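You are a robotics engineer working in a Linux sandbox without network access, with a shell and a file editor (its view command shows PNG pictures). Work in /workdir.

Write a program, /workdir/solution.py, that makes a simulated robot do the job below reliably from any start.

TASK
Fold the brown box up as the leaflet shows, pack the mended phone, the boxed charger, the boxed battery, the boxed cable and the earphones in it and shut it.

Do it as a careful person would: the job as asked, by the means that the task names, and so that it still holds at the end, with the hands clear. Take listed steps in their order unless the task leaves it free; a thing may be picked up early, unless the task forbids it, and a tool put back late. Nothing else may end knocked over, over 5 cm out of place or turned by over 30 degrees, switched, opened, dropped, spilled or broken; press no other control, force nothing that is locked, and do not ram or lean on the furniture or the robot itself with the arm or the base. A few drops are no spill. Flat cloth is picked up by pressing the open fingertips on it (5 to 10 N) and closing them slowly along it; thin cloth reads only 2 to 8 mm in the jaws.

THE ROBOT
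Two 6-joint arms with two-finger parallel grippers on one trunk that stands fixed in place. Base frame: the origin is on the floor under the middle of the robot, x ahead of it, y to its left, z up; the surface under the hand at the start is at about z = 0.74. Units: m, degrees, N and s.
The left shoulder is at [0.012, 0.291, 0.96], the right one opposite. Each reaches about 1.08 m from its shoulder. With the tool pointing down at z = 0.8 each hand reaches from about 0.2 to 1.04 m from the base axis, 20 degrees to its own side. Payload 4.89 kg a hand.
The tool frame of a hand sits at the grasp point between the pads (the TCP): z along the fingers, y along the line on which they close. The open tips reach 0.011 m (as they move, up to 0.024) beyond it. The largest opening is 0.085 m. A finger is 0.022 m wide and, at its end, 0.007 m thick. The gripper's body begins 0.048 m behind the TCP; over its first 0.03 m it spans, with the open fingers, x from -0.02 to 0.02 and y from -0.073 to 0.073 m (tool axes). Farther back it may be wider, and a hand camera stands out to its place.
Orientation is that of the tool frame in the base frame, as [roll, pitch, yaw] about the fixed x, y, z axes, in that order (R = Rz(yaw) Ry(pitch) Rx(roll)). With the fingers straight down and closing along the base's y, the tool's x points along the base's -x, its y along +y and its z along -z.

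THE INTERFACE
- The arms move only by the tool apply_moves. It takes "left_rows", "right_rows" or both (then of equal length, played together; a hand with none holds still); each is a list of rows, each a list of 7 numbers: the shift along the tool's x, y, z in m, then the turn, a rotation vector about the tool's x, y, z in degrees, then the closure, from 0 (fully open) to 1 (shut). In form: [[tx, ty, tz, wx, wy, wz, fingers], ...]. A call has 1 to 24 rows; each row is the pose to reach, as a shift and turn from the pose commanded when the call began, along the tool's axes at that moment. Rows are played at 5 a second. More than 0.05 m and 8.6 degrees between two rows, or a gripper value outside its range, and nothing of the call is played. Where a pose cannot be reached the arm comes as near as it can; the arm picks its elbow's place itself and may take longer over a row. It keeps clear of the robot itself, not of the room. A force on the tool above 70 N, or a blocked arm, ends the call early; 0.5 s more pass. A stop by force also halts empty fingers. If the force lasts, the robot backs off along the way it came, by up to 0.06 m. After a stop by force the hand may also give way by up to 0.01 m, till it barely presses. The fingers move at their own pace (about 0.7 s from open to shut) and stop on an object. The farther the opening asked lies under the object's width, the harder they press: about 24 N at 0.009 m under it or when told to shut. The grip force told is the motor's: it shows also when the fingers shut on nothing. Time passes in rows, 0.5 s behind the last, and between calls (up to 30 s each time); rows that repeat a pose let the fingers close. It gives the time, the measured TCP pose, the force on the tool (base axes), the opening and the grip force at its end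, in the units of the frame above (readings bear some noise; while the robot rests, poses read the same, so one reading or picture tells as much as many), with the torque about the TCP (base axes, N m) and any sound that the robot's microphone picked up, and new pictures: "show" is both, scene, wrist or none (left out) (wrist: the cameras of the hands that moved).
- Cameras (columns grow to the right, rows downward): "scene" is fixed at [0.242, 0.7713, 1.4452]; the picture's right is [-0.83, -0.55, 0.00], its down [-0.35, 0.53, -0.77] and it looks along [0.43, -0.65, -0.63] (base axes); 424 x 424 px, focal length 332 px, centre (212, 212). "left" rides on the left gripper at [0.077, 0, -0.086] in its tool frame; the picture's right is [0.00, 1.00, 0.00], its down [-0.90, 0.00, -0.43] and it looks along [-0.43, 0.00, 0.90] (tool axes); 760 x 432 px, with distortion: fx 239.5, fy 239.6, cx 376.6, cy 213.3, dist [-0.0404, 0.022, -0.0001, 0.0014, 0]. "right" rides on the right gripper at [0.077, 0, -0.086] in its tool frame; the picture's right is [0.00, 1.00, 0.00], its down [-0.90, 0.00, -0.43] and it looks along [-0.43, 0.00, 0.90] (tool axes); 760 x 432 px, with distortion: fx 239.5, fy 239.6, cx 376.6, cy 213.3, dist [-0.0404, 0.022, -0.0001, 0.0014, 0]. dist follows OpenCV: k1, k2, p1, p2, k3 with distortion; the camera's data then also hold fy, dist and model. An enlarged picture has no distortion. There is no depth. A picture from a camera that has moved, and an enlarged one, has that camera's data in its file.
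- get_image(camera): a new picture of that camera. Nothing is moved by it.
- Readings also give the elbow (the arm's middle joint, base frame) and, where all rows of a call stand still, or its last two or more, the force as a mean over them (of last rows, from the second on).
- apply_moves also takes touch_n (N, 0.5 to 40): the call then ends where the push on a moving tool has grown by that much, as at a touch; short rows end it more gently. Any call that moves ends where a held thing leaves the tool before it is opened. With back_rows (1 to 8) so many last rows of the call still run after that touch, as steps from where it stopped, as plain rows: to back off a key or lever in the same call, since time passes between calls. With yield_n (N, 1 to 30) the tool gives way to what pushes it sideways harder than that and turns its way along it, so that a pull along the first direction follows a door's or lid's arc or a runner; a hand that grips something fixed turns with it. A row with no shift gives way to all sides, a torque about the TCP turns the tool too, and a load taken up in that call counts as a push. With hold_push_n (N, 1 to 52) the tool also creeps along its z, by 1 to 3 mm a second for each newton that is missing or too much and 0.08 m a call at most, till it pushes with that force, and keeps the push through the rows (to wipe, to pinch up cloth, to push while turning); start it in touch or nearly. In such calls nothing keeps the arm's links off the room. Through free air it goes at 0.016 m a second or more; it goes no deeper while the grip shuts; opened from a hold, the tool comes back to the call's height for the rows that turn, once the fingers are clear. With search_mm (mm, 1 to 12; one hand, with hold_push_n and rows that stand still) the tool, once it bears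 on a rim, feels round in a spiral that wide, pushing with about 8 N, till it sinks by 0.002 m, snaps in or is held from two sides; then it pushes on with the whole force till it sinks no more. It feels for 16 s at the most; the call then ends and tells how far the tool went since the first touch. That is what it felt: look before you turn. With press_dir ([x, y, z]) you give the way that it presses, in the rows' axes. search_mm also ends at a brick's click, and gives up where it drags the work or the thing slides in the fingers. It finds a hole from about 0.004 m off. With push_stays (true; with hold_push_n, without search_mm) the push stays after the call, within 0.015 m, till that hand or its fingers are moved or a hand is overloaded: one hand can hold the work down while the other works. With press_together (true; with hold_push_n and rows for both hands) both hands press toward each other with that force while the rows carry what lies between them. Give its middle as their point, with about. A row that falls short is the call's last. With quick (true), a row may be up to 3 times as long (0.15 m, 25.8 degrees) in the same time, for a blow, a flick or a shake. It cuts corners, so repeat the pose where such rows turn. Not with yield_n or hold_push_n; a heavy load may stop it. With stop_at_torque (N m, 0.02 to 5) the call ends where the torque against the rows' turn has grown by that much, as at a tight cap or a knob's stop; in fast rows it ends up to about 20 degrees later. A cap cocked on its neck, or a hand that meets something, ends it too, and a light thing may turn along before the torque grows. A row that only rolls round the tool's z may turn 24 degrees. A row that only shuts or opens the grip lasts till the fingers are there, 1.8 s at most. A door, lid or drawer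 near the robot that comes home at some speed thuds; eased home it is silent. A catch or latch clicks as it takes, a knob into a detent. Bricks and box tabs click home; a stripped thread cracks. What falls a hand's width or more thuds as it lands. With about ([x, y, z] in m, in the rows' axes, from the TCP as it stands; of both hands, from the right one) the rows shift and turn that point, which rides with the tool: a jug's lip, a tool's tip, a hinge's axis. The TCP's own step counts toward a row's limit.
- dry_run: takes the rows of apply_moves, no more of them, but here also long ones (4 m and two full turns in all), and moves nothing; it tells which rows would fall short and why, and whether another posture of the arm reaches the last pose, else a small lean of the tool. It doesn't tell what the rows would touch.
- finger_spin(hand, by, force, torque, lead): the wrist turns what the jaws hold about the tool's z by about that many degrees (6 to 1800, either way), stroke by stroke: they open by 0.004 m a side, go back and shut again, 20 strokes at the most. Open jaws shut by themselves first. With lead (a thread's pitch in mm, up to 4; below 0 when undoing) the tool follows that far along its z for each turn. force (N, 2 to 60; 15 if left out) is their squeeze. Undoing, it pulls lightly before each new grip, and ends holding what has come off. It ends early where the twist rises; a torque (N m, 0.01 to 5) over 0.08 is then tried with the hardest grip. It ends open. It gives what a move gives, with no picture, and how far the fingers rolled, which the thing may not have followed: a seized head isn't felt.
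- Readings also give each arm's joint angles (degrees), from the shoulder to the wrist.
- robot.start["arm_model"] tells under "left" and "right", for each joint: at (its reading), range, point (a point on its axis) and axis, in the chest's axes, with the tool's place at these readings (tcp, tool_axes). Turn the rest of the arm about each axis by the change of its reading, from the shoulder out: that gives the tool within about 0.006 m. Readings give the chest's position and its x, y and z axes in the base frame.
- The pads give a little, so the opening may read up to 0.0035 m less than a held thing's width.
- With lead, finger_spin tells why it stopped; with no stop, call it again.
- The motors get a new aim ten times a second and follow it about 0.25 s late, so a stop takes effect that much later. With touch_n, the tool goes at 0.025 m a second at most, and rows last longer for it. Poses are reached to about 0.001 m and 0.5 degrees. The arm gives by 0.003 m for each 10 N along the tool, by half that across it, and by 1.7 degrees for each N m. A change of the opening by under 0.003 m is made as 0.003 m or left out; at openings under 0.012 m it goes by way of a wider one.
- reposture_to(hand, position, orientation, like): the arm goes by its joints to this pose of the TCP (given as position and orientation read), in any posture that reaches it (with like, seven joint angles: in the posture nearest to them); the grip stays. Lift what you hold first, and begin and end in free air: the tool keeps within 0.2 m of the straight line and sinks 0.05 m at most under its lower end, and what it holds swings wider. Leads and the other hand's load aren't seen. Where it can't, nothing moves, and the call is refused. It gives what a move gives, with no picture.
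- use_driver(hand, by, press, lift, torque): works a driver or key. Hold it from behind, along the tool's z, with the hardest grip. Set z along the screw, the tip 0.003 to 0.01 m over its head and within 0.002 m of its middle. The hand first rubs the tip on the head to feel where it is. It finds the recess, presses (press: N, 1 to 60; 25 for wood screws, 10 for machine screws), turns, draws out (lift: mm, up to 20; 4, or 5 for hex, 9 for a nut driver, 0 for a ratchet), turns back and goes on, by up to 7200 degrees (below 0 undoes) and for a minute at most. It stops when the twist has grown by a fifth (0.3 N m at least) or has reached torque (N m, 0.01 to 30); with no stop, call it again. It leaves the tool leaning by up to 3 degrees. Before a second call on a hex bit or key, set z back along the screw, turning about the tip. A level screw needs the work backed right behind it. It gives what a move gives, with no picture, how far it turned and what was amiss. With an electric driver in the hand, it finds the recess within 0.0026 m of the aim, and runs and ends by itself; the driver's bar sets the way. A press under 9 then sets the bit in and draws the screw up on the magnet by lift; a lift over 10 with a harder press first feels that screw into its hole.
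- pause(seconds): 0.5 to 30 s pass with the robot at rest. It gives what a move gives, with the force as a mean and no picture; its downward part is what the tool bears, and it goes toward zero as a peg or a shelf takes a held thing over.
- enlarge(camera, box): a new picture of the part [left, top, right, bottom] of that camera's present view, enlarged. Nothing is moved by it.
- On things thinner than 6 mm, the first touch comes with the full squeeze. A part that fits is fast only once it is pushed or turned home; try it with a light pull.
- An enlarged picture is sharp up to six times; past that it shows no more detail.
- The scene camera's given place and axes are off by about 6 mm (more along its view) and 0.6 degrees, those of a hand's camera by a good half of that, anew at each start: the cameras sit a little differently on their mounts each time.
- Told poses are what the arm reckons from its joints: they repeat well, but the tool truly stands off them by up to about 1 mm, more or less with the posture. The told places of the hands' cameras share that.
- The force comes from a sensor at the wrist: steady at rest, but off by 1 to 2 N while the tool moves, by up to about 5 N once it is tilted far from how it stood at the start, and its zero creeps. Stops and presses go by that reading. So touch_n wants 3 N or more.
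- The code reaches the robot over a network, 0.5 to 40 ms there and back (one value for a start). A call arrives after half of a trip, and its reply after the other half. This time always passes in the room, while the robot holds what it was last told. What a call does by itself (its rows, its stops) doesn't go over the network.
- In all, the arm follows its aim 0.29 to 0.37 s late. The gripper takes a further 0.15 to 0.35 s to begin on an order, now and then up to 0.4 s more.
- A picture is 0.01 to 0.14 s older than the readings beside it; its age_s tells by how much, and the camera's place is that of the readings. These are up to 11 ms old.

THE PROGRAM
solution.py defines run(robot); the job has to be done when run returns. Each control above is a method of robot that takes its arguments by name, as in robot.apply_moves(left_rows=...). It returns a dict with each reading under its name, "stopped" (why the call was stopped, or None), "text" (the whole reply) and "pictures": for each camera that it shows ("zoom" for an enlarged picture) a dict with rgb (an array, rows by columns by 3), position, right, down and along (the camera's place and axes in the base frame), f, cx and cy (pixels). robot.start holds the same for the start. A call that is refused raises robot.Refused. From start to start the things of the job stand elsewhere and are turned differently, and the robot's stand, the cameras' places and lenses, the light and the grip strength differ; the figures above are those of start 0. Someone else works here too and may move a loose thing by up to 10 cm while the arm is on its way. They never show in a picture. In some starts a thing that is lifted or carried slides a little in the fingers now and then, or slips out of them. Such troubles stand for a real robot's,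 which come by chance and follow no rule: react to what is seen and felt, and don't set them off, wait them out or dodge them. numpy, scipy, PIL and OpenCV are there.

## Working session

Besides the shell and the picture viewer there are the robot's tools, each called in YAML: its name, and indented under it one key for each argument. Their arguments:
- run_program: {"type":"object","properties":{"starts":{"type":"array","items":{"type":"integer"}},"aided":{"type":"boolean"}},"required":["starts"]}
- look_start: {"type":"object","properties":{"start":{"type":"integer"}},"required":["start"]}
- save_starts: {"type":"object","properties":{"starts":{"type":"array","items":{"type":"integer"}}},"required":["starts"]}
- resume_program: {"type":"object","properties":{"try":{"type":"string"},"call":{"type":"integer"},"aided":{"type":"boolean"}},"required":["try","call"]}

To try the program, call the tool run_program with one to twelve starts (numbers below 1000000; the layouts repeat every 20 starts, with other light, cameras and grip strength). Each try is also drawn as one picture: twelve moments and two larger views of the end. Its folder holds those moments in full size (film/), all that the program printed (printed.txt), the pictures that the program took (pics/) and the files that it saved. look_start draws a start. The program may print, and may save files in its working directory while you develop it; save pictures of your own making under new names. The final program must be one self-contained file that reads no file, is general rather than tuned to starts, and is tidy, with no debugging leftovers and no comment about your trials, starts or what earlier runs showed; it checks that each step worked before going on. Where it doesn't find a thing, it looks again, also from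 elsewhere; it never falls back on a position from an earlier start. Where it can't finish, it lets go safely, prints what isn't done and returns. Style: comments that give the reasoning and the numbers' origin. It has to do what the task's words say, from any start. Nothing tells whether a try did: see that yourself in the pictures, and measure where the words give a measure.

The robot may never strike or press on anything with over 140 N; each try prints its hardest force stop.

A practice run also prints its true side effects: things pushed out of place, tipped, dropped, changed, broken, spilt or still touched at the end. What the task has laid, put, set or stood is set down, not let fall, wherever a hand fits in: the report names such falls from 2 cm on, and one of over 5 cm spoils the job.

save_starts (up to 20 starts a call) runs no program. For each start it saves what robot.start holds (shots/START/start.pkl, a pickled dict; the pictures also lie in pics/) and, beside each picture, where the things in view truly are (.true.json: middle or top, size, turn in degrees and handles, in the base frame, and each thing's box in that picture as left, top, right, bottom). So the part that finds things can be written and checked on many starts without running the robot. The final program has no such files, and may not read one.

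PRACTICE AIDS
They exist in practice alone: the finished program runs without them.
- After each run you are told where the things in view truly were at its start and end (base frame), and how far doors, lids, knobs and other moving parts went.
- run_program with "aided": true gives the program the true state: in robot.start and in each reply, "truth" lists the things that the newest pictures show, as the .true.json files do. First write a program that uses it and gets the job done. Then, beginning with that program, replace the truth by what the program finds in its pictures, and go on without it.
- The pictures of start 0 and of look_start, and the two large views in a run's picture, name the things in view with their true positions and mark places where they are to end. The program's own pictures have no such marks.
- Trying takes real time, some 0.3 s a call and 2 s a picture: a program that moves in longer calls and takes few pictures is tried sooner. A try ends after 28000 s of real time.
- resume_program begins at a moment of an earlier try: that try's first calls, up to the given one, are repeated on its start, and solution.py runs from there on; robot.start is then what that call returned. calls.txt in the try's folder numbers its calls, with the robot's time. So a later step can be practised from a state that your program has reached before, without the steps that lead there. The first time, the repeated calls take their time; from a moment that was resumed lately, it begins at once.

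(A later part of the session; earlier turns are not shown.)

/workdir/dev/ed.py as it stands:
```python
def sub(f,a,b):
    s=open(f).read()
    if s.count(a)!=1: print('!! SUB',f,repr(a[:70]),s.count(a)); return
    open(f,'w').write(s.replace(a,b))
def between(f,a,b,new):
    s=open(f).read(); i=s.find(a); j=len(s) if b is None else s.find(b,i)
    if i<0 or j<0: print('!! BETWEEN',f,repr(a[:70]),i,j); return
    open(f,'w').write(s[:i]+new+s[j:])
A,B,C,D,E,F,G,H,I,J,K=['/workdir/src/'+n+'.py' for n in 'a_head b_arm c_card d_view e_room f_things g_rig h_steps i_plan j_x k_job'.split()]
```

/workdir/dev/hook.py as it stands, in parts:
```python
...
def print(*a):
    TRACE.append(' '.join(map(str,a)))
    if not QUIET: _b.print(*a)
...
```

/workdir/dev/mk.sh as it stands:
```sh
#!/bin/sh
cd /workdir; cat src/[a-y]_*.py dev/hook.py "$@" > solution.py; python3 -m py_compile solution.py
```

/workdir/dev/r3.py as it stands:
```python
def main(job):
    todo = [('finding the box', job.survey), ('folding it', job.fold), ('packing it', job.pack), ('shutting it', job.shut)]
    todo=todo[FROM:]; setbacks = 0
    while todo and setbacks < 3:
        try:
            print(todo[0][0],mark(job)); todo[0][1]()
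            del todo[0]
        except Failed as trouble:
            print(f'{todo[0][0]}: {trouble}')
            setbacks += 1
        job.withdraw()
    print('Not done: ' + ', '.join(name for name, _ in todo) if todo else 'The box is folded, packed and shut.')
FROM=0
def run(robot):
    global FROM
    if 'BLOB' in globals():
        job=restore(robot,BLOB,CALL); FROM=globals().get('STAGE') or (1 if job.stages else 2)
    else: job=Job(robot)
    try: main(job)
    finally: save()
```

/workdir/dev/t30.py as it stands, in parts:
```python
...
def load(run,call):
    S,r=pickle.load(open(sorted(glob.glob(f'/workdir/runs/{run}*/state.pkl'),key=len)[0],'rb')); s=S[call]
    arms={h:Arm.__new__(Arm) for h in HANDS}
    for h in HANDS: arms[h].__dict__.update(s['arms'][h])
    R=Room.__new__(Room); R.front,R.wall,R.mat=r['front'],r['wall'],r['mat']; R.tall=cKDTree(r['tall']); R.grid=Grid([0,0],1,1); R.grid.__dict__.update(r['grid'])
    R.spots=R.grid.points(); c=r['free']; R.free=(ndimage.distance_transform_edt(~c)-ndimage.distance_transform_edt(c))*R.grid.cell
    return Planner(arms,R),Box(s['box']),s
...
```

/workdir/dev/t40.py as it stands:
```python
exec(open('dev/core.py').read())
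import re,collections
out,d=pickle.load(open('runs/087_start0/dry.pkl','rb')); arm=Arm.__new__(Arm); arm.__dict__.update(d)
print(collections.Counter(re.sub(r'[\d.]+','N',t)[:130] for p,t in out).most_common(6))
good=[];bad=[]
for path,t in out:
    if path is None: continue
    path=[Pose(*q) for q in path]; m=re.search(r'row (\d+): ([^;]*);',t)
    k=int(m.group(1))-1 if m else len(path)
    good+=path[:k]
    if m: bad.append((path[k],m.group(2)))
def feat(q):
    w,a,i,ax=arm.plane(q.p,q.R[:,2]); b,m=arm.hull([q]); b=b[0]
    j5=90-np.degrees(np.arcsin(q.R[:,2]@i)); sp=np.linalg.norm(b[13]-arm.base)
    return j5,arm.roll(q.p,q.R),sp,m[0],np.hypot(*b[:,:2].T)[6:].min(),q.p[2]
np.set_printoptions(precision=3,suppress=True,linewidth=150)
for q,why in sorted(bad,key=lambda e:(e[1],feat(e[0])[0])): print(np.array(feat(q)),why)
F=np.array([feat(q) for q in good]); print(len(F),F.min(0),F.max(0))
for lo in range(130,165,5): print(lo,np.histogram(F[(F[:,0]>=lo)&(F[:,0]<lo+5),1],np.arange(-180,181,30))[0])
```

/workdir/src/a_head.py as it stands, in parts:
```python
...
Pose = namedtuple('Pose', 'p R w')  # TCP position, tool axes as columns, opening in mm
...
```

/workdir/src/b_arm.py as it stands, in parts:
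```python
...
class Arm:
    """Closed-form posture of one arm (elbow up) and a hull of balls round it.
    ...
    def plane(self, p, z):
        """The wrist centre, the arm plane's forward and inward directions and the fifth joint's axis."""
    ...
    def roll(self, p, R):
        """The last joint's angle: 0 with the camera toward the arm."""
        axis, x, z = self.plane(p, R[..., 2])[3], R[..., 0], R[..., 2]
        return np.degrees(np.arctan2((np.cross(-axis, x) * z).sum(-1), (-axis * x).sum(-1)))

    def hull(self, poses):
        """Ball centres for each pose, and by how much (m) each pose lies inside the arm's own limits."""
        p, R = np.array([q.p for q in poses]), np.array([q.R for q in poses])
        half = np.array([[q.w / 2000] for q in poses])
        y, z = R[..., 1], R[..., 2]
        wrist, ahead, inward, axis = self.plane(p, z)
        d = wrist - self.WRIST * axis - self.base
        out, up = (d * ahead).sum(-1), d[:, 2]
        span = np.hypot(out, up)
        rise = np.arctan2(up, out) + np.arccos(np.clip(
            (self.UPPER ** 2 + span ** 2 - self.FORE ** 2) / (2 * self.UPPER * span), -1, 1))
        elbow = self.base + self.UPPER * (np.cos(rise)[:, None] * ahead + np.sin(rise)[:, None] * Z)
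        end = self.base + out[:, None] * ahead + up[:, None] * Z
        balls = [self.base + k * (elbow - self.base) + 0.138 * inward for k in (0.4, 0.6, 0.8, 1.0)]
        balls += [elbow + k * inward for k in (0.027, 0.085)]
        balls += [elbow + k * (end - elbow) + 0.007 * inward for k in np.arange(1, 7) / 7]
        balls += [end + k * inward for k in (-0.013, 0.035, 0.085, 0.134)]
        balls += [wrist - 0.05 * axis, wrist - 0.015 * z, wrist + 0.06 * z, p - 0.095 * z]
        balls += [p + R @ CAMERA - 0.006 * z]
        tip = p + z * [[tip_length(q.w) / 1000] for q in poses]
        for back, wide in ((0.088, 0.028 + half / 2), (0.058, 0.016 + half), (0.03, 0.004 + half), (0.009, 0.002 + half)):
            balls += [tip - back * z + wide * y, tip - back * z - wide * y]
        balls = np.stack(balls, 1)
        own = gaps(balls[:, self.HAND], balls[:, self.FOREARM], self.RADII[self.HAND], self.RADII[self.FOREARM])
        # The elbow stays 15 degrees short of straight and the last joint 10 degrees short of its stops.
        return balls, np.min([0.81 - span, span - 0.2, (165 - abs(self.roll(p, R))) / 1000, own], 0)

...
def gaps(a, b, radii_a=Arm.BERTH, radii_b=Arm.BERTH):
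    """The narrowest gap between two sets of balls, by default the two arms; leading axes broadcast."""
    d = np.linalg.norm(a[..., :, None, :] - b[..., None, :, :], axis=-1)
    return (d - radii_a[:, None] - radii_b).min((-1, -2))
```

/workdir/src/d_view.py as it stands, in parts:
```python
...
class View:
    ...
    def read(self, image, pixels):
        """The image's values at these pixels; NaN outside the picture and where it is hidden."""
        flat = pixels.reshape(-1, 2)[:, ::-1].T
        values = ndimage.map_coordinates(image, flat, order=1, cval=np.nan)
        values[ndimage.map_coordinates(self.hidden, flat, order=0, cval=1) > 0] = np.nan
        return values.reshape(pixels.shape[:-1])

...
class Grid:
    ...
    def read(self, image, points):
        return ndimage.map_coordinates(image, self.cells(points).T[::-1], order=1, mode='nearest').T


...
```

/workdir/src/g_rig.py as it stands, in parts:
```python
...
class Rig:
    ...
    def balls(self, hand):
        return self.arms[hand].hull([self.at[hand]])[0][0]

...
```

```bash
cd /workdir && cat >> dev/t40.py <<'E'
print('----')
n=0
for path,t in out:
    if path and 'joint' in t and n<6:
        n+=1; path=[Pose(*q) for q in path]; print(t[:260]); print(np.array([arm.roll(q.p,q.R) for q in path]).round(), np.array([feat(q)[0] for q in path[-3:]]).round())
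def f2(q):
    b=arm.hull([q])[0][0]; w,a,i,ax=arm.plane(q.p,q.R[:,2]); R=Arm.RADII
    own=gaps(b[Arm.HAND],b[Arm.FOREARM],R[Arm.HAND],R[Arm.FOREARM])
    up=np.array([b[0]+(b[0]-b[1])*k for k in (2,1,0,-1,-2)])
    return own,gaps(b[13:],up,R[13:],np.full(5,.056)),gaps(b[13:],arm.base[None],R[13:],np.full(1,.056)),(np.hypot(*b[13:,:2].T)-R[13:]).min(),(b[13:,0]-R[13:]).min()
for q,why in sorted(bad,key=lambda e:(e[1],feat(e[0])[0])):
    if 'body' in why: print(np.array(f2(q)),np.array(feat(q))[:3].round(2))
G=np.array([f2(q) for q in good]); print(np.sort(G,0)[[0,2,5,10,20,50,100,300]])
E
python3 dev/t40.py | sed -n '/^----/,$p'
```

```text
----
left hand would fall short: row 24 (row 24: joint 6 at its end (1 is at the shoulder); short by 0.001 m and 26.0 degrees; another posture of the arm reaches the last pose)
[-14.  -8.  -2.  11.  17.  23.  29.  42.  48.  54.  60.  66.  79.  85.  91.  97. 103. 116. 122. 128. 134. 147. 153. 159.] [110. 111. 111.]
left hand would fall short: row 22, 23, 24 (row 22: joint 6 at its end (1 is at the shoulder); short by 0.003 m and 44.0 degrees; another posture of the arm reaches the last pose)
[ -24.  -28.  -36.  -40.  -47.  -51.  -55.  -63.  -67.  -75.  -78.  -82.  -90.  -94.  -98. -106. -109. -117. -121. -125. -133. -137. -144. -148.] [57. 58. 58.]
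left hand would fall short: row 22, 23, 24 (row 22: joint 6 at its end (1 is at the shoulder); short by 0.002 m and 40.0 degrees; another posture of the arm reaches the last pose)
[ -24.  -28.  -35.  -39.  -46.  -50.  -54.  -61.  -65.  -73.  -76.  -80.  -87.  -91.  -95. -102. -106. -114. -117. -121. -129. -132. -140. -144.] [44. 43. 43.]
left hand would fall short: row 24 (row 24: joint 6 at its end (1 is at the shoulder); short by 0.002 m and 29.0 degrees; another posture of the arm reaches the last pose)
[ -25.  -30.  -35.  -44.  -49.  -54.  -58.  -68.  -73.  -77.  -82.  -87.  -96. -101. -106. -111. -115. -125. -130. -134. -139. -149. -153. -158.] [65. 65. 65.]
left hand would fall short: row 23, 24 (row 23: joint 6 at its end (1 is at the shoulder); short by 0.005 m and 52.0 degrees; another posture of the arm reaches the last pose)
[ -24.  -27.  -35.  -38.  -46.  -49.  -53.  -60.  -64.  -71.  -75.  -78.  -86.  -89.  -93. -100. -104. -111. -115. -118. -125. -129. -136. -140.] [69. 70. 71.]
left hand would fall short: row 24 (row 24: joint 6 at its end (1 is at the shoulder); short by 0.004 m and 35.0 degrees; another posture of the arm reaches the last pose)
[ -23.  -28.  -31.  -36.  -39.  -44.  -49.  -52.  -57.  -60.  -65.  -70.  -73.  -78.  -83.  -86.  -91.  -94.  -99. -104. -107. -112. -115. -120.] [33. 31. 29.]
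[0.207 0.195 0.24  0.443 0.112] [  42.12 -127.52    0.34]
[0.187 0.004 0.121 0.268 0.023] [44.38 63.99  0.23]
[0.201 0.162 0.243 0.294 0.025] [ 46.18 -95.84   0.35]
[0.203 0.122 0.146 0.324 0.057] [  46.27 -116.4     0.25]
[0.191 0.115 0.164 0.34  0.066] [47.15 67.1   0.26]
[0.185 0.022 0.132 0.412 0.103] [48.77 -0.68  0.23]
[ 0.176  0.077  0.186  0.254 -0.003] [  50.79 -112.89    0.35]
[0.191 0.144 0.216 0.37  0.083] [  58.05 -108.91    0.32]
[0.188 0.018 0.137 0.308 0.076] [ 60.35 -61.66   0.25]
[0.186 0.021 0.124 0.357 0.181] [ 61.73 160.44   0.27]
[0.162 0.007 0.085 0.303 0.043] [62.02 63.93  0.26]
[0.175 0.104 0.159 0.293 0.026] [63.38 92.57  0.31]
[0.183 0.116 0.156 0.436 0.207] [  64.34 -144.14    0.25]
[0.154 0.006 0.087 0.462 0.111] [65.66 45.14  0.25]
[0.169 0.086 0.16  0.375 0.171] [  71.89 -158.03    0.38]
[0.165 0.018 0.102 0.439 0.165] [ 73.1  103.95   0.3 ]
[0.166 0.018 0.092 0.41  0.119] [73.3  -6.18  0.23]
[0.168 0.024 0.131 0.273 0.148] [ 75.2  -99.1    0.25]
[0.168 0.024 0.106 0.461 0.114] [ 75.4  -28.59   0.31]
[0.128 0.019 0.107 0.38  0.18 ] [76.04 17.54  0.34]
[0.16  0.122 0.188 0.468 0.234] [  80.65 -135.11    0.29]
[0.132 0.025 0.109 0.411 0.215] [83.96 86.97  0.31]
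[0.061 0.136 0.162 0.402 0.277] [ 137.39 -161.33    0.26]
[0.024 0.33  0.572 0.728 0.644] [147.08 124.75   0.67]
[0.022 0.281 0.373 0.614 0.481] [147.94 -48.67   0.5 ]
[0.023 0.249 0.328 0.611 0.434] [149.79 106.45   0.43]
[0.019 0.338 0.599 0.569 0.562] [150.3  117.05   0.7 ]
[0.02  0.188 0.178 0.275 0.179] [150.85 -37.64   0.36]
[[ 0.002  0.016  0.051  0.056 -0.083]
 [ 0.003  0.019  0.067  0.081 -0.069]
 [ 0.003  0.031  0.074  0.095 -0.062]
 [ 0.005  0.036  0.093  0.109 -0.037]
 [ 0.01   0.044  0.105  0.117  0.017]
 [ 0.018  0.064  0.121  0.158  0.067]
 [ 0.028  0.086  0.134  0.191  0.099]
 [ 0.046  0.128  0.165  0.249  0.153]]
```

```bash
cd /workdir && cat >> dev/t40.py <<'E'
print('++++')
R=Arm.RADII
def f3(q):
    b=arm.hull([q])[0][0]; up=np.array([b[0]+(b[0]-b[1])*k for k in (2,1,0,-1,-2,-3)])
    D=np.linalg.norm(b[13:,None]-up,axis=-1)-R[13:,None]-.056
    i,j=np.unravel_index(D.argmin(),D.shape)
    return gaps(b[Arm.HAND],b[:13],R[Arm.HAND],R[:13]),D.min(),i+13,j
for q,why in bad:
    if 'body' in why and min(f2(q)[:2])<0.04: print(np.array(f3(q)))
C=pickle.load(open('runs/077_start7/calls.pkl','rb')); S,_=pickle.load(open('runs/077_start7/state.pkl','rb')); arm.__dict__.update(S[455]['arms']['left'])
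for c in C:
    if c[0] in (480,482,502,504,511): q=Pose(*c[5]['left']); print(c[0],np.array(f2(q)),np.array(f3(q)))
C=pickle.load(open('runs/077_start1/calls.pkl','rb')); S,_=pickle.load(open('runs/077_start1/state.pkl','rb')); arm.__dict__.update(S[520]['arms']['left'])
for c in C:
    if c[0] in (525,): q=Pose(*c[5]['left']); print(c[0],np.array(f2(q)),np.array(f3(q)))
E
python3 dev/t40.py | sed -n '/^++++/,$p'
```

```text
++++
[ 0.024  0.293 15.     5.   ]
[ 0.108  0.018 23.     0.   ]
[ 0.101  0.018 20.     0.   ]
[ 0.141  0.024 23.     0.   ]
[ 0.022  0.281 15.     4.   ]
[ 0.104  0.004 20.     0.   ]
[ 0.023  0.249 15.     3.   ]
[ 0.107  0.018 28.     0.   ]
[ 0.146  0.021 24.     0.   ]
[ 0.019  0.293 15.     5.   ]
[ 0.125  0.024 27.     0.   ]
[ 0.101  0.006 20.     0.   ]
[ 0.02   0.188 20.     1.   ]
[ 0.097  0.022 23.     0.   ]
[ 0.121  0.025 28.     0.   ]
[ 0.084  0.019 27.     0.   ]
[ 0.11   0.007 20.     0.   ]
480 [0.017 0.147 0.174 0.209 0.152] [ 0.017  0.147 15.     1.   ]
482 [0.017 0.143 0.169 0.21  0.153] [ 0.017  0.143 15.     1.   ]
502 [0.015 0.141 0.167 0.201 0.146] [ 0.015  0.141 15.     1.   ]
504 [0.015 0.146 0.173 0.201 0.147] [ 0.015  0.146 15.     1.   ]
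511 [0.015 0.146 0.173 0.201 0.147] [ 0.015  0.146 15.     1.   ]
525 [0.021 0.299 0.469 0.412 0.412] [ 0.021  0.293 15.     5.   ]
```

```bash
cd /workdir && python3 - <<'E'
exec(open('/workdir/dev/ed.py').read())
sub(B,"""        own = gaps(balls[:, self.HAND], balls[:, self.FOREARM], self.RADII[self.HAND], self.RADII[self.FOREARM])
""","""        # The robot keeps a hand 0.025 m from its own forearm and shoulder, as dry_run shows.
        near = np.concatenate([balls[:, self.FOREARM], (self.base + 0.138 * inward)[:, None]], 1)
        own = gaps(balls[:, self.HAND], near, self.RADII[self.HAND], np.append(self.RADII[self.FOREARM], 0.056)) - 0.025
""")
E
cat dev/t33.py | head -40; dev/mk.sh dev/r3.py
```

```text
# kinematic dry run of the folding: finds deadlocks and arm-arm collisions.  usage: t33.py pfail layouts...
exec(open('/workdir/dev/core.py').read())
import builtins,signal,traceback
def _alarm(*a): builtins.print("TIMEOUT"," ".join(OUT),[f.name for f in traceback.extract_stack()][:9],flush=True); raise KeyboardInterrupt
signal.signal(signal.SIGALRM,_alarm)
PF=float(sys.argv[1]); OUT=[]
def print(*a): OUT.append('<'+' '.join(map(str,a))+'>')
class Dummy:
    def __init__(s,p): s.place=[p]
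def play(self,paths,step=0.04,rest=0,**o):
    for goals in zip(*paths.values()):
        for h,g in zip(paths,goals):
            a=self.at[h]; n=int(np.linalg.norm(g.p-a.p)/0.02)+1; spin=Rotation.from_matrix(a.R.T@g.R).as_rotvec()
            ps=[Pose(a.p+(g.p-a.p)*k,a.R@cv2.Rodrigues(spin*k)[0],g.w) for k in np.arange(1,n+1)/n]
            b,own=self.arms[h].hull(ps); W[0]=min(W[0],gaps(b,self.balls(OTHER[h])).min()); W[1]=min(W[1],own.min()); W[2]=min(W[2],JOB.planner.room.gap(b,False).min()); self.at[h]=g; ROWS[0]+=1
    return None
Rig.play=play; Rig.measured=lambda s,h:s.at[h] if hasattr(s,'at') else Pose(np.array(s.readings[h+'_position']),Rotation.from_euler('xyz',s.readings[h+'_orientation'],degrees=True).as_matrix(),85.)
Rig.view=lambda s,c,p=None:Dummy(s.at[c].p+s.at[c].R@CAMERA if c in HANDS else Z); Rig.wait=lambda s,t:None; Rig.force=lambda s,h:Z*30; Rig.width=lambda s,h:s.at[h].w
def touch(s,h,p,*a): s.play({h:[p]}); return False
Rig.touch=touch
Job.locate=lambda s,v,b,c=():(b,1); read_creases=lambda v,b,c,s:b
_fw=Planner.feel_way
def fw(s,a,b,c,e):
    t=time.time(); r=_fw(s,a,b,c,e)
    if e: OUT.append(f"rrt{'+' if r else '-'}{time.time()-t:.1f}")
    return r
Planner.feel_way=fw
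_look=Job.look
def look(s,h,*a,**k):
    n=ROWS[0]; r=_look(s,h,*a,**k)
    if n==ROWS[0]: OUT.append('NOLOOK')
    return r
Job.look=look
_rel=Job.relocate
def rel(s,steps,later):
    b=s.box; t=time.time(); _rel(s,steps,later); OUT.append(f"MOVE[{np.round((s.box.world([68,0,0])-b.world([68,0,0]))[:2]*100).astype(int).tolist()} {s.box['yaw']-b['yaw']:.0f} {time.time()-t:.0f}s]")
Job.relocate=rel
_att=Job.attempt
def att(s,step,plan):
    OUT.append(f"{''.join(w[0] for w in step.name.split())}:{plan.hand[0]}{plan.score*1000:.0f}"); _att(s,step,plan)
```

run_program:
  starts: [20,24,25,26,28,30,32,33,35,36,39,27]
  aided: true

```text
start 20: the program ran to its end; ended at 1095 s after 429 calls; force stops 0; side effects: none; picture: runs/088_start20/film.png
truly, at the start (base frame, m): brown box middle [0.643, 0.075, 0.741], turned -108.0 degrees; mended phone middle [0.765, -0.308, 0.754], turned 103.0 degrees; brown box inside top [0.645, 0.075, 0.743], turned -108.0 degrees; boxed charger middle [0.681, -0.349, 0.758], turned 96.0 degrees; boxed battery middle [0.662, -0.245, 0.754], turned 105.0 degrees; boxed cable middle [0.593, -0.365, 0.755], turned 102.0 degrees; earphones middle [0.574, -0.262, 0.755], turned 94.0 degrees; brown box front wall middle [0.544, 0.108, 0.741], turned to -0.0 degrees (shut 90.0, open 0.0); brown box wall top middle [0.52, 0.116, 0.741], turned to -0.0 degrees (shut 90.0, open 0.0); brown box inner wall middle [0.495, 0.124, 0.741], turned to -0.0 degrees (shut 90.0, open 0.0); brown box right front ear middle [0.5, -0.019, 0.741], turned to -0.0 degrees (shut 90.0, open 0.0); brown box right side middle [0.601, -0.052, 0.741], turned to 0.0 degrees (shut 90.0, open 0.0); brown box left front ear middle [0.584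, 0.236, 0.741], turned to -0.0 degrees (shut 90.0, open 0.0); small black mat middle [0.666, -0.295, 0.743], turned 100.0 degrees; brown box left side middle [0.685, 0.203, 0.741], turned to 0.0 degrees (shut 90.0, open 0.0); brown box back wall middle [0.742, 0.043, 0.741], turned to -0.0 degrees (shut 90.0, open 0.0)
truly, at the end (base frame, m): brown box middle [0.531, 0.06, 0.741], turned -108.0 degrees; brown box inside top [0.533, 0.06, 0.743], turned -108.0 degrees; white plug middle [0.577, 0.619, 0.751], turned -90.0 degrees; white lead middle [0.484, 0.665, 0.749]; small black mat middle [0.666, -0.295, 0.743], turned 100.0 degrees; white plug middle [0.577, 0.711, 0.751], turned -90.0 degrees; mini computer middle [0.692, 0.647, 0.774], turned -90.0 degrees; yellow plug middle [0.579, 0.759, 0.752], turned -90.0 degrees; brown box right side middle [0.496, -0.046, 0.764], turned to 89.7 degrees (shut 90.0, open 0.0); brown box right lid wing middle [0.5, -0.043, 0.767], turned to 87.6 degrees (shut 90.0, open 0.0); brown box left side middle [0.566, 0.166, 0.764], turned to 89.6 degrees (shut 90.0, open 0.0); brown box left lid wing middle [0.567, 0.162, 0.767], turned to 87.6 degrees (shut 90.0, open 0.0); service box middle [0.692, 0.76, 0.774], turned -90.0 degrees
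truly, parts that move: brown box front wall turns from 90 (shut) to 0 (open) degrees: -0 at the start, -0 to 90.6 on the way, 89.4 at the end; brown box wall top turns from 90 (shut) to 0 (open) degrees: -0 at the start, -0 to 98.4 on the way, 86.6 at the end; brown box inner wall turns from 90 (shut) to 0 (open) degrees: -0 at the start, -0 to 111 on the way, 92.4 at the end; brown box right front ear turns from 90 (shut) to 0 (open) degrees: -0 at the start, -74.7 to 144 on the way, 89.6 at the end; brown box right side turns from 90 (shut) to 0 (open) degrees: 0 at the start, 0 to 159.7 on the way, 89.7 at the end; brown box left front ear turns from 90 (shut) to 0 (open) degrees: -0 at the start, -75.1 to 148.4 on the way, 89.6 at the end; brown box left side turns from 90 (shut) to 0 (open) degrees: 0 at the start, 0 to 159.8 on the way, 89.6 at the end; brown box back wall turns from 90 (shut) to 0 (open) degrees: -0 at the start, -0.1 to 90.5 on the way, 90.5 at the end
The box is folded, packed and shut.

start 24: the program ran to its end; ended at 1082 s after 445 calls; force stops 0; side effects: none; picture: runs/088_start24/film.png
truly, at the start (base frame, m): brown box middle [0.583, -0.06, 0.741], turned -109.0 degrees; mended phone middle [0.545, -0.514, 0.754], turned 12.0 degrees; brown box inside top [0.584, -0.06, 0.743], turned -109.0 degrees; boxed charger middle [0.507, -0.429, 0.758], turned 5.0 degrees; boxed battery middle [0.61, -0.413, 0.754], turned 14.0 degrees; boxed cable middle [0.493, -0.34, 0.755], turned 11.0 degrees; earphones middle [0.596, -0.324, 0.755], turned 3.0 degrees; brown box front wall middle [0.484, -0.025, 0.741], turned to -0.0 degrees (shut 90.0, open 0.0); brown box right side middle [0.538, -0.186, 0.741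], turned to 0.0 degrees (shut 90.0, open 0.0); brown box wall top middle [0.46, -0.017, 0.741], turned to -0.0 degrees (shut 90.0, open 0.0); brown box back wall middle [0.681, -0.095, 0.741], turned to -0.0 degrees (shut 90.0, open 0.0); brown box right front ear middle [0.437, -0.151, 0.741], turned to -0.0 degrees (shut 90.0, open 0.0); brown box inner wall middle [0.436, -0.008, 0.741], turned to 0.0 degrees (shut 90.0, open 0.0); brown box right back ear middle [0.636, -0.221, 0.741], turned to 0.0 degrees (shut 90.0, open 0.0); brown box left side middle [0.627, 0.067, 0.741], turned to 0.0 degrees (shut 90.0, open 0.0); brown box left front ear middle [0.527, 0.102, 0.741], turned to -0.0 degrees (shut 90.0, open 0.0)
truly, at the end (base frame, m): brown box middle [0.565, -0.061, 0.741], turned -112.0 degrees; brown box inside top [0.566, -0.061, 0.743], turned -112.0 degrees; small black mat middle [0.56, -0.416, 0.743], turned 9.0 degrees; white plug middle [0.527, 0.519, 0.751], turned -90.0 degrees; white lead middle [0.433, 0.565, 0.749]; mini computer middle [0.642, 0.547, 0.774], turned -90.0 degrees; white plug middle [0.527, 0.611, 0.751], turned -90.0 degrees; brown box right side middle [0.523, -0.164, 0.764], turned to 89.7 degrees (shut 90.0, open 0.0); brown box right lid wing middle [0.527, -0.161, 0.766], turned to 87.6 degrees (shut 90.0, open 0.0); brown box left side middle [0.607, 0.043, 0.764], turned to 89.6 degrees (shut 90.0, open 0.0); brown box left lid wing middle [0.607, 0.038, 0.766], turned to 87.6 degrees (shut 90.0, open 0.0); service box middle [0.642, 0.66, 0.774], turned -90.0 degrees
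truly, parts that move: brown box front wall turns from 90 (shut) to 0 (open) degrees: -0 at the start, -0 to 90.7 on the way, 89.3 at the end; brown box right side turns from 90 (shut) to 0 (open) degrees: 0 at the start, 0 to 159.8 on the way, 89.7 at the end; brown box wall top turns from 90 (shut) to 0 (open) degrees: -0 at the start, -0 to 98 on the way, 87.5 at the end; brown box back wall turns from 90 (shut) to 0 (open) degrees: -0 at the start, -0.1 to 90.6 on the way, 90.5 at the end; brown box right front ear turns from 90 (shut) to 0 (open) degrees: -0 at the start, -75 to 146 on the way, 89.6 at the end; brown box inner wall turns from 90 (shut) to 0 (open) degrees: 0 at the start, -0.1 to 111.1 on the way, 91.5 at the end; brown box right back ear turns from 90 (shut) to 0 (open) degrees: 0 at the start, -75 to 143.9 on the way, 89.2 at the end; brown box left side turns from 90 (shut) to 0 (open) degrees: 0 at the start, 0 to 160 on the way, 89.6 at the end
The box is folded, packed and shut.

start 25: the program ran to its end; ended at 1342 s after 557 calls; force stops 0; side effects: none; picture: runs/088_start25/film.png
truly, at the start (base frame, m): brown box middle [0.616, -0.017, 0.741], turned -66.0 degrees; mended phone middle [0.558, -0.322, 0.754], turned -109.0 degrees; brown box inside top [0.618, -0.016, 0.743], turned -66.0 degrees; boxed charger middle [0.651, -0.331, 0.758], turned -116.0 degrees; boxed battery middle [0.613, -0.429, 0.754], turned -107.0 degrees; boxed cable middle [0.735, -0.364, 0.755], turned -110.0 degrees; earphones middle [0.696, -0.462, 0.755], turned -118.0 degrees; brown box left side middle [0.562, 0.106, 0.741], turned to 0.0 degrees (shut 90.0, open 0.0); brown box left front ear middle [0.465, 0.062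, 0.741], turned to -0.0 degrees (shut 90.0, open 0.0); brown box front wall middle [0.521, -0.059, 0.741], turned to -0.0 degrees (shut 90.0, open 0.0); brown box wall top middle [0.497, -0.07, 0.741], turned to -0.0 degrees (shut 90.0, open 0.0); brown box inner wall middle [0.474, -0.08, 0.741], turned to -0.0 degrees (shut 90.0, open 0.0); brown box left back ear middle [0.657, 0.147, 0.741], turned to 0.0 degrees (shut 90.0, open 0.0); brown box back wall middle [0.712, 0.025, 0.741], turned to -0.0 degrees (shut 90.0, open 0.0); brown box right side middle [0.671, -0.14, 0.741], turned to 0.0 degrees (shut 90.0, open 0.0); brown box right front ear middle [0.573, -0.183, 0.741], turned to -0.0 degrees (shut 90.0, open 0.0)
truly, at the end (base frame, m): brown box middle [0.615, -0.021, 0.741], turned -65.0 degrees; boxed cable middle [0.659, -0.198, 0.749], turned 118.0 degrees; small black mat middle [0.636, -0.384, 0.743], turned -112.0 degrees; brown box wall top middle [0.544, -0.054, 0.787], turned to 88.4 degrees (shut 90.0, open 0.0); brown box left side middle [0.568, 0.081, 0.764], turned to 89.6 degrees (shut 90.0, open 0.0); brown box left lid wing middle [0.571, 0.078, 0.767], turned to 87.6 degrees (shut 90.0, open 0.0); brown box front wall middle [0.541, -0.055, 0.764], turned to 89.3 degrees (shut 90.0, open 0.0); brown box right side middle [0.662, -0.122, 0.764], turned to 89.4 degrees (shut 90.0, open 0.0); brown box inner wall middle [0.547, -0.052, 0.765], turned to 90.7 degrees (shut 90.0, open 0.0); white plug middle [0.627, 0.619, 0.751], turned -90.0 degrees; white lead middle [0.533, 0.665, 0.749]; brown box lid middle [0.619, -0.019, 0.785], turned to 90.8 degrees (shut 90.0, open 0.0)
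truly, parts that move: brown box left side turns from 90 (shut) to 0 (open) degrees: 0 at the start, 0 to 159.7 on the way, 89.6 at the end; brown box left front ear turns from 90 (shut) to 0 (open) degrees: -0 at the start, -74.7 to 145.8 on the way, 89.6 at the end; brown box front wall turns from 90 (shut) to 0 (open) degrees: -0 at the start, -0 to 90.6 on the way, 89.3 at the end; brown box wall top turns from 90 (shut) to 0 (open) degrees: -0 at the start, -0 to 98.4 on the way, 88.4 at the end; brown box inner wall turns from 90 (shut) to 0 (open) degrees: -0 at the start, -0 to 109.3 on the way, 90.7 at the end; brown box left back ear turns from 90 (shut) to 0 (open) degrees: 0 at the start, -74.7 to 143 on the way, 90 at the end; brown box back wall turns from 90 (shut) to 0 (open) degrees: -0 at the start, -0.1 to 90.5 on the way, 90.5 at the end; brown box right side turns from 90 (shut) to 0 (open) degrees: 0 at the start, 0 to 159.7 on the way, 89.4 at the end
The box is folded, packed and shut.

start 26: the program ran to its end; ended at 999 s after 409 calls; force stops 0; side effects: none; picture: runs/088_start26/film.png
truly, at the start (base frame, m): brown box middle [0.475, -0.141, 0.741], turned -99.0 degrees; mended phone middle [0.615, -0.405, 0.754], turned 168.0 degrees; brown box inside top [0.476, -0.142, 0.743], turned -99.0 degrees; boxed charger middle [0.617, -0.498, 0.758], turned 161.0 degrees; boxed battery middle [0.515, -0.472, 0.754], turned 170.0 degrees; boxed cable middle [0.594, -0.585, 0.755], turned 167.0 degrees; earphones middle [0.492, -0.559, 0.755], turned 159.0 degrees; brown box left side middle [0.496, -0.009, 0.741], turned to 0.0 degrees (shut 90.0, open 0.0); brown box left front ear middle [0.391, 0.008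, 0.741], turned to -0.0 degrees (shut 90.0, open 0.0); brown box left back ear middle [0.598, -0.026, 0.741], turned to 0.0 degrees (shut 90.0, open 0.0); brown box front wall middle [0.372, -0.125, 0.741], turned to -0.0 degrees (shut 90.0, open 0.0); brown box wall top middle [0.346, -0.12, 0.741], turned to -0.0 degrees (shut 90.0, open 0.0); brown box back wall middle [0.578, -0.158, 0.741], turned to -0.0 degrees (shut 90.0, open 0.0); brown box inner wall middle [0.321, -0.116, 0.741], turned to -0.0 degrees (shut 90.0, open 0.0); brown box left lid wing middle [0.698, -0.052, 0.741], turned to 0.0 degrees (shut 90.0, open 0.0); small black mat middle [0.562, -0.489, 0.743], turned 165.0 degrees
truly, at the end (base frame, m): brown box middle [0.497, -0.155, 0.741], turned -92.0 degrees; brown box inside top [0.499, -0.155, 0.743], turned -92.0 degrees; small black mat middle [0.562, -0.489, 0.743], turned 165.0 degrees; white plug middle [0.477, 0.519, 0.751], turned -90.0 degrees; brown box right side middle [0.494, -0.266, 0.764], turned to 90.0 degrees (shut 90.0, open 0.0); brown box right lid wing middle [0.496, -0.263, 0.767], turned to 87.6 degrees (shut 90.0, open 0.0); mini computer middle [0.592, 0.547, 0.774], turned -90.0 degrees; white lead middle [0.383, 0.565, 0.749]; box folding leaflet middle [0.792, 0.318, 0.873], turned -92.0 degrees; brown box right front ear middle [0.416, -0.235, 0.764], turned to 89.6 degrees (shut 90.0, open 0.0); brown box left side middle [0.5, -0.043, 0.764], turned to 90.1 degrees (shut 90.0, open 0.0); brown box left lid wing middle [0.502, -0.047, 0.767], turned to 87.7 degrees (shut 90.0, open 0.0)
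truly, parts that move: brown box left side turns from 90 (shut) to 0 (open) degrees: 0 at the start, 0 to 159.6 on the way, 90.1 at the end; brown box left front ear turns from 90 (shut) to 0 (open) degrees: -0 at the start, -74.6 to 140.1 on the way, 89.6 at the end; brown box left back ear turns from 90 (shut) to 0 (open) degrees: 0 at the start, -74.6 to 144.3 on the way, 90 at the end; brown box front wall turns from 90 (shut) to 0 (open) degrees: -0 at the start, -0 to 90.7 on the way, 89.3 at the end; brown box wall top turns from 90 (shut) to 0 (open) degrees: -0 at the start, -0 to 98.4 on the way, 88.1 at the end; brown box back wall turns from 90 (shut) to 0 (open) degrees: -0 at the start, -0.1 to 90.6 on the way, 90.5 at the end; brown box inner wall turns from 90 (shut) to 0 (open) degrees: -0 at the start, -0 to 110.5 on the way, 91 at the end; brown box left lid wing turns from 90 (shut) to 0 (open) degrees: 0 at the start, 0 to 103.6 on the way, 87.7 at the end
The box is folded, packed and shut.

start 28: the program ran to its end; ended at 1017 s after 418 calls; force stops 0; side effects: none; picture: runs/088_start28/film.png
truly, at the start (base frame, m): brown box middle [0.486, -0.086, 0.741], turned -103.0 degrees; mended phone middle [0.648, -0.431, 0.754], turned 148.0 degrees; brown box inside top [0.487, -0.087, 0.743], turned -103.0 degrees; boxed charger middle [0.618, -0.519, 0.758], turned 141.0 degrees; boxed battery middle [0.531, -0.459, 0.754], turned 150.0 degrees; boxed cable middle [0.567, -0.593, 0.755], turned 147.0 degrees; earphones middle [0.48, -0.533, 0.755], turned 139.0 degrees; brown box back wall middle [0.587, -0.11, 0.741], turned to -0.0 degrees (shut 90.0, open 0.0); brown box left back ear middle [0.617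, 0.02, 0.741], turned to 0.0 degrees (shut 90.0, open 0.0); brown box left side middle [0.517, 0.044, 0.741], turned to 0.0 degrees (shut 90.0, open 0.0); brown box lid middle [0.683, -0.133, 0.741], turned to 0.0 degrees (shut 90.0, open 0.0); brown box left lid wing middle [0.715, -0.013, 0.741], turned to 0.0 degrees (shut 90.0, open 0.0); brown box front wall middle [0.384, -0.062, 0.741], turned to -0.0 degrees (shut 90.0, open 0.0); brown box right back ear middle [0.556, -0.241, 0.741], turned to 0.0 degrees (shut 90.0, open 0.0); brown box right side middle [0.455, -0.217, 0.741], turned to 0.0 degrees (shut 90.0, open 0.0); brown box left front ear middle [0.413, 0.069, 0.741], turned to 0.0 degrees (shut 90.0, open 0.0)
truly, at the end (base frame, m): brown box middle [0.542, -0.133, 0.741], turned -86.0 degrees; brown box inside top [0.544, -0.133, 0.743], turned -86.0 degrees; small black mat middle [0.57, -0.492, 0.743], turned 145.0 degrees; brown box left side middle [0.534, -0.021, 0.764], turned to 89.5 degrees (shut 90.0, open 0.0); brown box left lid wing middle [0.536, -0.025, 0.766], turned to 87.6 degrees (shut 90.0, open 0.0); mini computer middle [0.642, 0.547, 0.774], turned -90.0 degrees; brown box right side middle [0.55, -0.244, 0.764], turned to 89.9 degrees (shut 90.0, open 0.0); brown box right lid wing middle [0.552, -0.24, 0.766], turned to 87.6 degrees (shut 90.0, open 0.0)
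truly, parts that move: brown box back wall turns from 90 (shut) to 0 (open) degrees: -0 at the start, -0.1 to 90.6 on the way, 90.5 at the end; brown box left back ear turns from 90 (shut) to 0 (open) degrees: 0 at the start, -75.6 to 142.4 on the way, 90 at the end; brown box left side turns from 90 (shut) to 0 (open) degrees: 0 at the start, 0 to 160 on the way, 89.5 at the end; brown box lid turns from 90 (shut) to 0 (open) degrees: 0 at the start, 0 to 91.7 on the way, 91.7 at the end; brown box left lid wing turns from 90 (shut) to 0 (open) degrees: 0 at the start, 0 to 100.4 on the way, 87.6 at the end; brown box front wall turns from 90 (shut) to 0 (open) degrees: -0 at the start, -0 to 90.6 on the way, 89.3 at the end; brown box right back ear turns from 90 (shut) to 0 (open) degrees: 0 at the start, -75.5 to 144.4 on the way, 90.1 at the end; brown box right side turns from 90 (shut) to 0 (open) degrees: 0 at the start, 0 to 159.9 on the way, 89.9 at the end
The box is folded, packed and shut.

start 30: the program ran to its end; ended at 1172 s after 455 calls; force stops 0; side effects: none; picture: runs/088_start30/film.png
truly, at the start (base frame, m): brown box middle [0.606, -0.025, 0.741], turned -3.0 degrees; mended phone middle [0.741, -0.54, 0.754], turned 42.0 degrees; brown box inside top [0.606, -0.023, 0.743], turned -3.0 degrees; boxed charger middle [0.664, -0.486, 0.758], turned 35.0 degrees; boxed battery middle [0.746, -0.419, 0.754], turned 44.0 degrees; boxed cable middle [0.607, -0.416, 0.755], turned 41.0 degrees; earphones middle [0.689, -0.35, 0.755], turned 33.0 degrees; brown box left side middle [0.472, -0.019, 0.741], turned to 0.0 degrees (shut 90.0, open 0.0); brown box back wall middle [0.611, 0.08, 0.741], turned to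 -0.0 degrees (shut 90.0, open 0.0); brown box left back ear middle [0.477, 0.085, 0.741], turned to 0.0 degrees (shut 90.0, open 0.0); brown box front wall middle [0.602, -0.129, 0.741], turned to -0.0 degrees (shut 90.0, open 0.0); brown box left front ear middle [0.468, -0.125, 0.741], turned to -0.0 degrees (shut 90.0, open 0.0); brown box wall top middle [0.601, -0.155, 0.741], turned to -0.0 degrees (shut 90.0, open 0.0); brown box lid middle [0.615, 0.178, 0.741], turned to 0.0 degrees (shut 90.0, open 0.0); brown box right side middle [0.74, -0.031, 0.741], turned to 0.0 degrees (shut 90.0, open 0.0); brown box inner wall middle [0.599, -0.18, 0.741], turned to -0.0 degrees (shut 90.0, open 0.0)
truly, at the end (base frame, m): brown box middle [0.562, 0.002, 0.741], turned -49.0 degrees; brown box inside top [0.563, 0.003, 0.743], turned -49.0 degrees; white plug middle [0.577, 0.569, 0.751], turned -90.0 degrees; white lead middle [0.483, 0.615, 0.749]; mini computer middle [0.692, 0.597, 0.774], turned -90.0 degrees; white plug middle [0.577, 0.661, 0.751], turned -90.0 degrees; brown box wall top middle [0.502, -0.05, 0.787], turned to 86.7 degrees (shut 90.0, open 0.0); small black mat middle [0.704, -0.447, 0.743], turned 39.0 degrees; brown box front wall middle [0.5, -0.052, 0.764], turned to 89.4 degrees (shut 90.0, open 0.0); brown box inner wall middle [0.505, -0.048, 0.765], turned to 92.4 degrees (shut 90.0, open 0.0); brown box right side middle [0.635, -0.082, 0.764], turned to 90.0 degrees (shut 90.0, open 0.0); brown box right lid wing middle [0.634, -0.078, 0.767], turned to 87.6 degrees (shut 90.0, open 0.0); brown box left lid wing middle [0.492, 0.084, 0.767], turned to 87.6 degrees (shut 90.0, open 0.0); brown box left side middle [0.488,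 0.086, 0.764], turned to 89.5 degrees (shut 90.0, open 0.0)
truly, parts that move: brown box left side turns from 90 (shut) to 0 (open) degrees: 0 at the start, 0 to 159.7 on the way, 89.5 at the end; brown box back wall turns from 90 (shut) to 0 (open) degrees: -0 at the start, -0.1 to 90.5 on the way, 90.5 at the end; brown box left back ear turns from 90 (shut) to 0 (open) degrees: 0 at the start, -74.9 to 142.1 on the way, 90 at the end; brown box front wall turns from 90 (shut) to 0 (open) degrees: -0 at the start, -0 to 90.6 on the way, 89.4 at the end; brown box left front ear turns from 90 (shut) to 0 (open) degrees: -0 at the start, -75 to 143.6 on the way, 89.6 at the end; brown box wall top turns from 90 (shut) to 0 (open) degrees: -0 at the start, -0 to 98.4 on the way, 86.7 at the end; brown box lid turns from 90 (shut) to 0 (open) degrees: 0 at the start, -0.1 to 90.8 on the way, 90.8 at the end; brown box right side turns from 90 (shut) to 0 (open) degrees: 0 at the start, 0 to 158.5 on the way, 90 at the end
The box is folded, packed and shut.

start 32: the program ran to its end; ended at 1067 s after 429 calls; force stops 0; side effects: none; picture: runs/088_start32/film.png
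truly, at the start (base frame, m): brown box middle [0.599, -0.018, 0.741], turned -88.0 degrees; mended phone middle [0.53, -0.305, 0.754], turned -103.0 degrees; brown box inside top [0.601, -0.018, 0.743], turned -88.0 degrees; boxed charger middle [0.623, -0.305, 0.758], turned -110.0 degrees; boxed battery middle [0.595, -0.406, 0.754], turned -101.0 degrees; boxed cable middle [0.71, -0.329, 0.755], turned -104.0 degrees; earphones middle [0.682, -0.43, 0.755], turned -112.0 degrees; brown box left side middle [0.593, 0.116, 0.741], turned to 0.0 degrees (shut 90.0, open 0.0); brown box left back ear middle [0.697, 0.121, 0.741], turned to 0.0 degrees (shut 90.0, open 0.0); brown box left front ear middle [0.487, 0.112, 0.741], turned to 0.0 degrees (shut 90.0, open 0.0); brown box back wall middle [0.703, -0.013, 0.741], turned to -0.0 degrees (shut 90.0, open 0.0); brown box front wall middle [0.495, -0.022, 0.741], turned to -0.0 degrees (shut 90.0, open 0.0); brown box wall top middle [0.469, -0.023, 0.741], turned to -0.0 degrees (shut 90.0, open 0.0); brown box inner wall middle [0.444, -0.024, 0.741], turned to -0.0 degrees (shut 90.0, open 0.0); brown box left lid wing middle [0.8, 0.115, 0.741], turned to 0.0 degrees (shut 90.0, open 0.0); brown box lid middle [0.802, -0.009, 0.741], turned to 0.0 degrees (shut 90.0, open 0.0)
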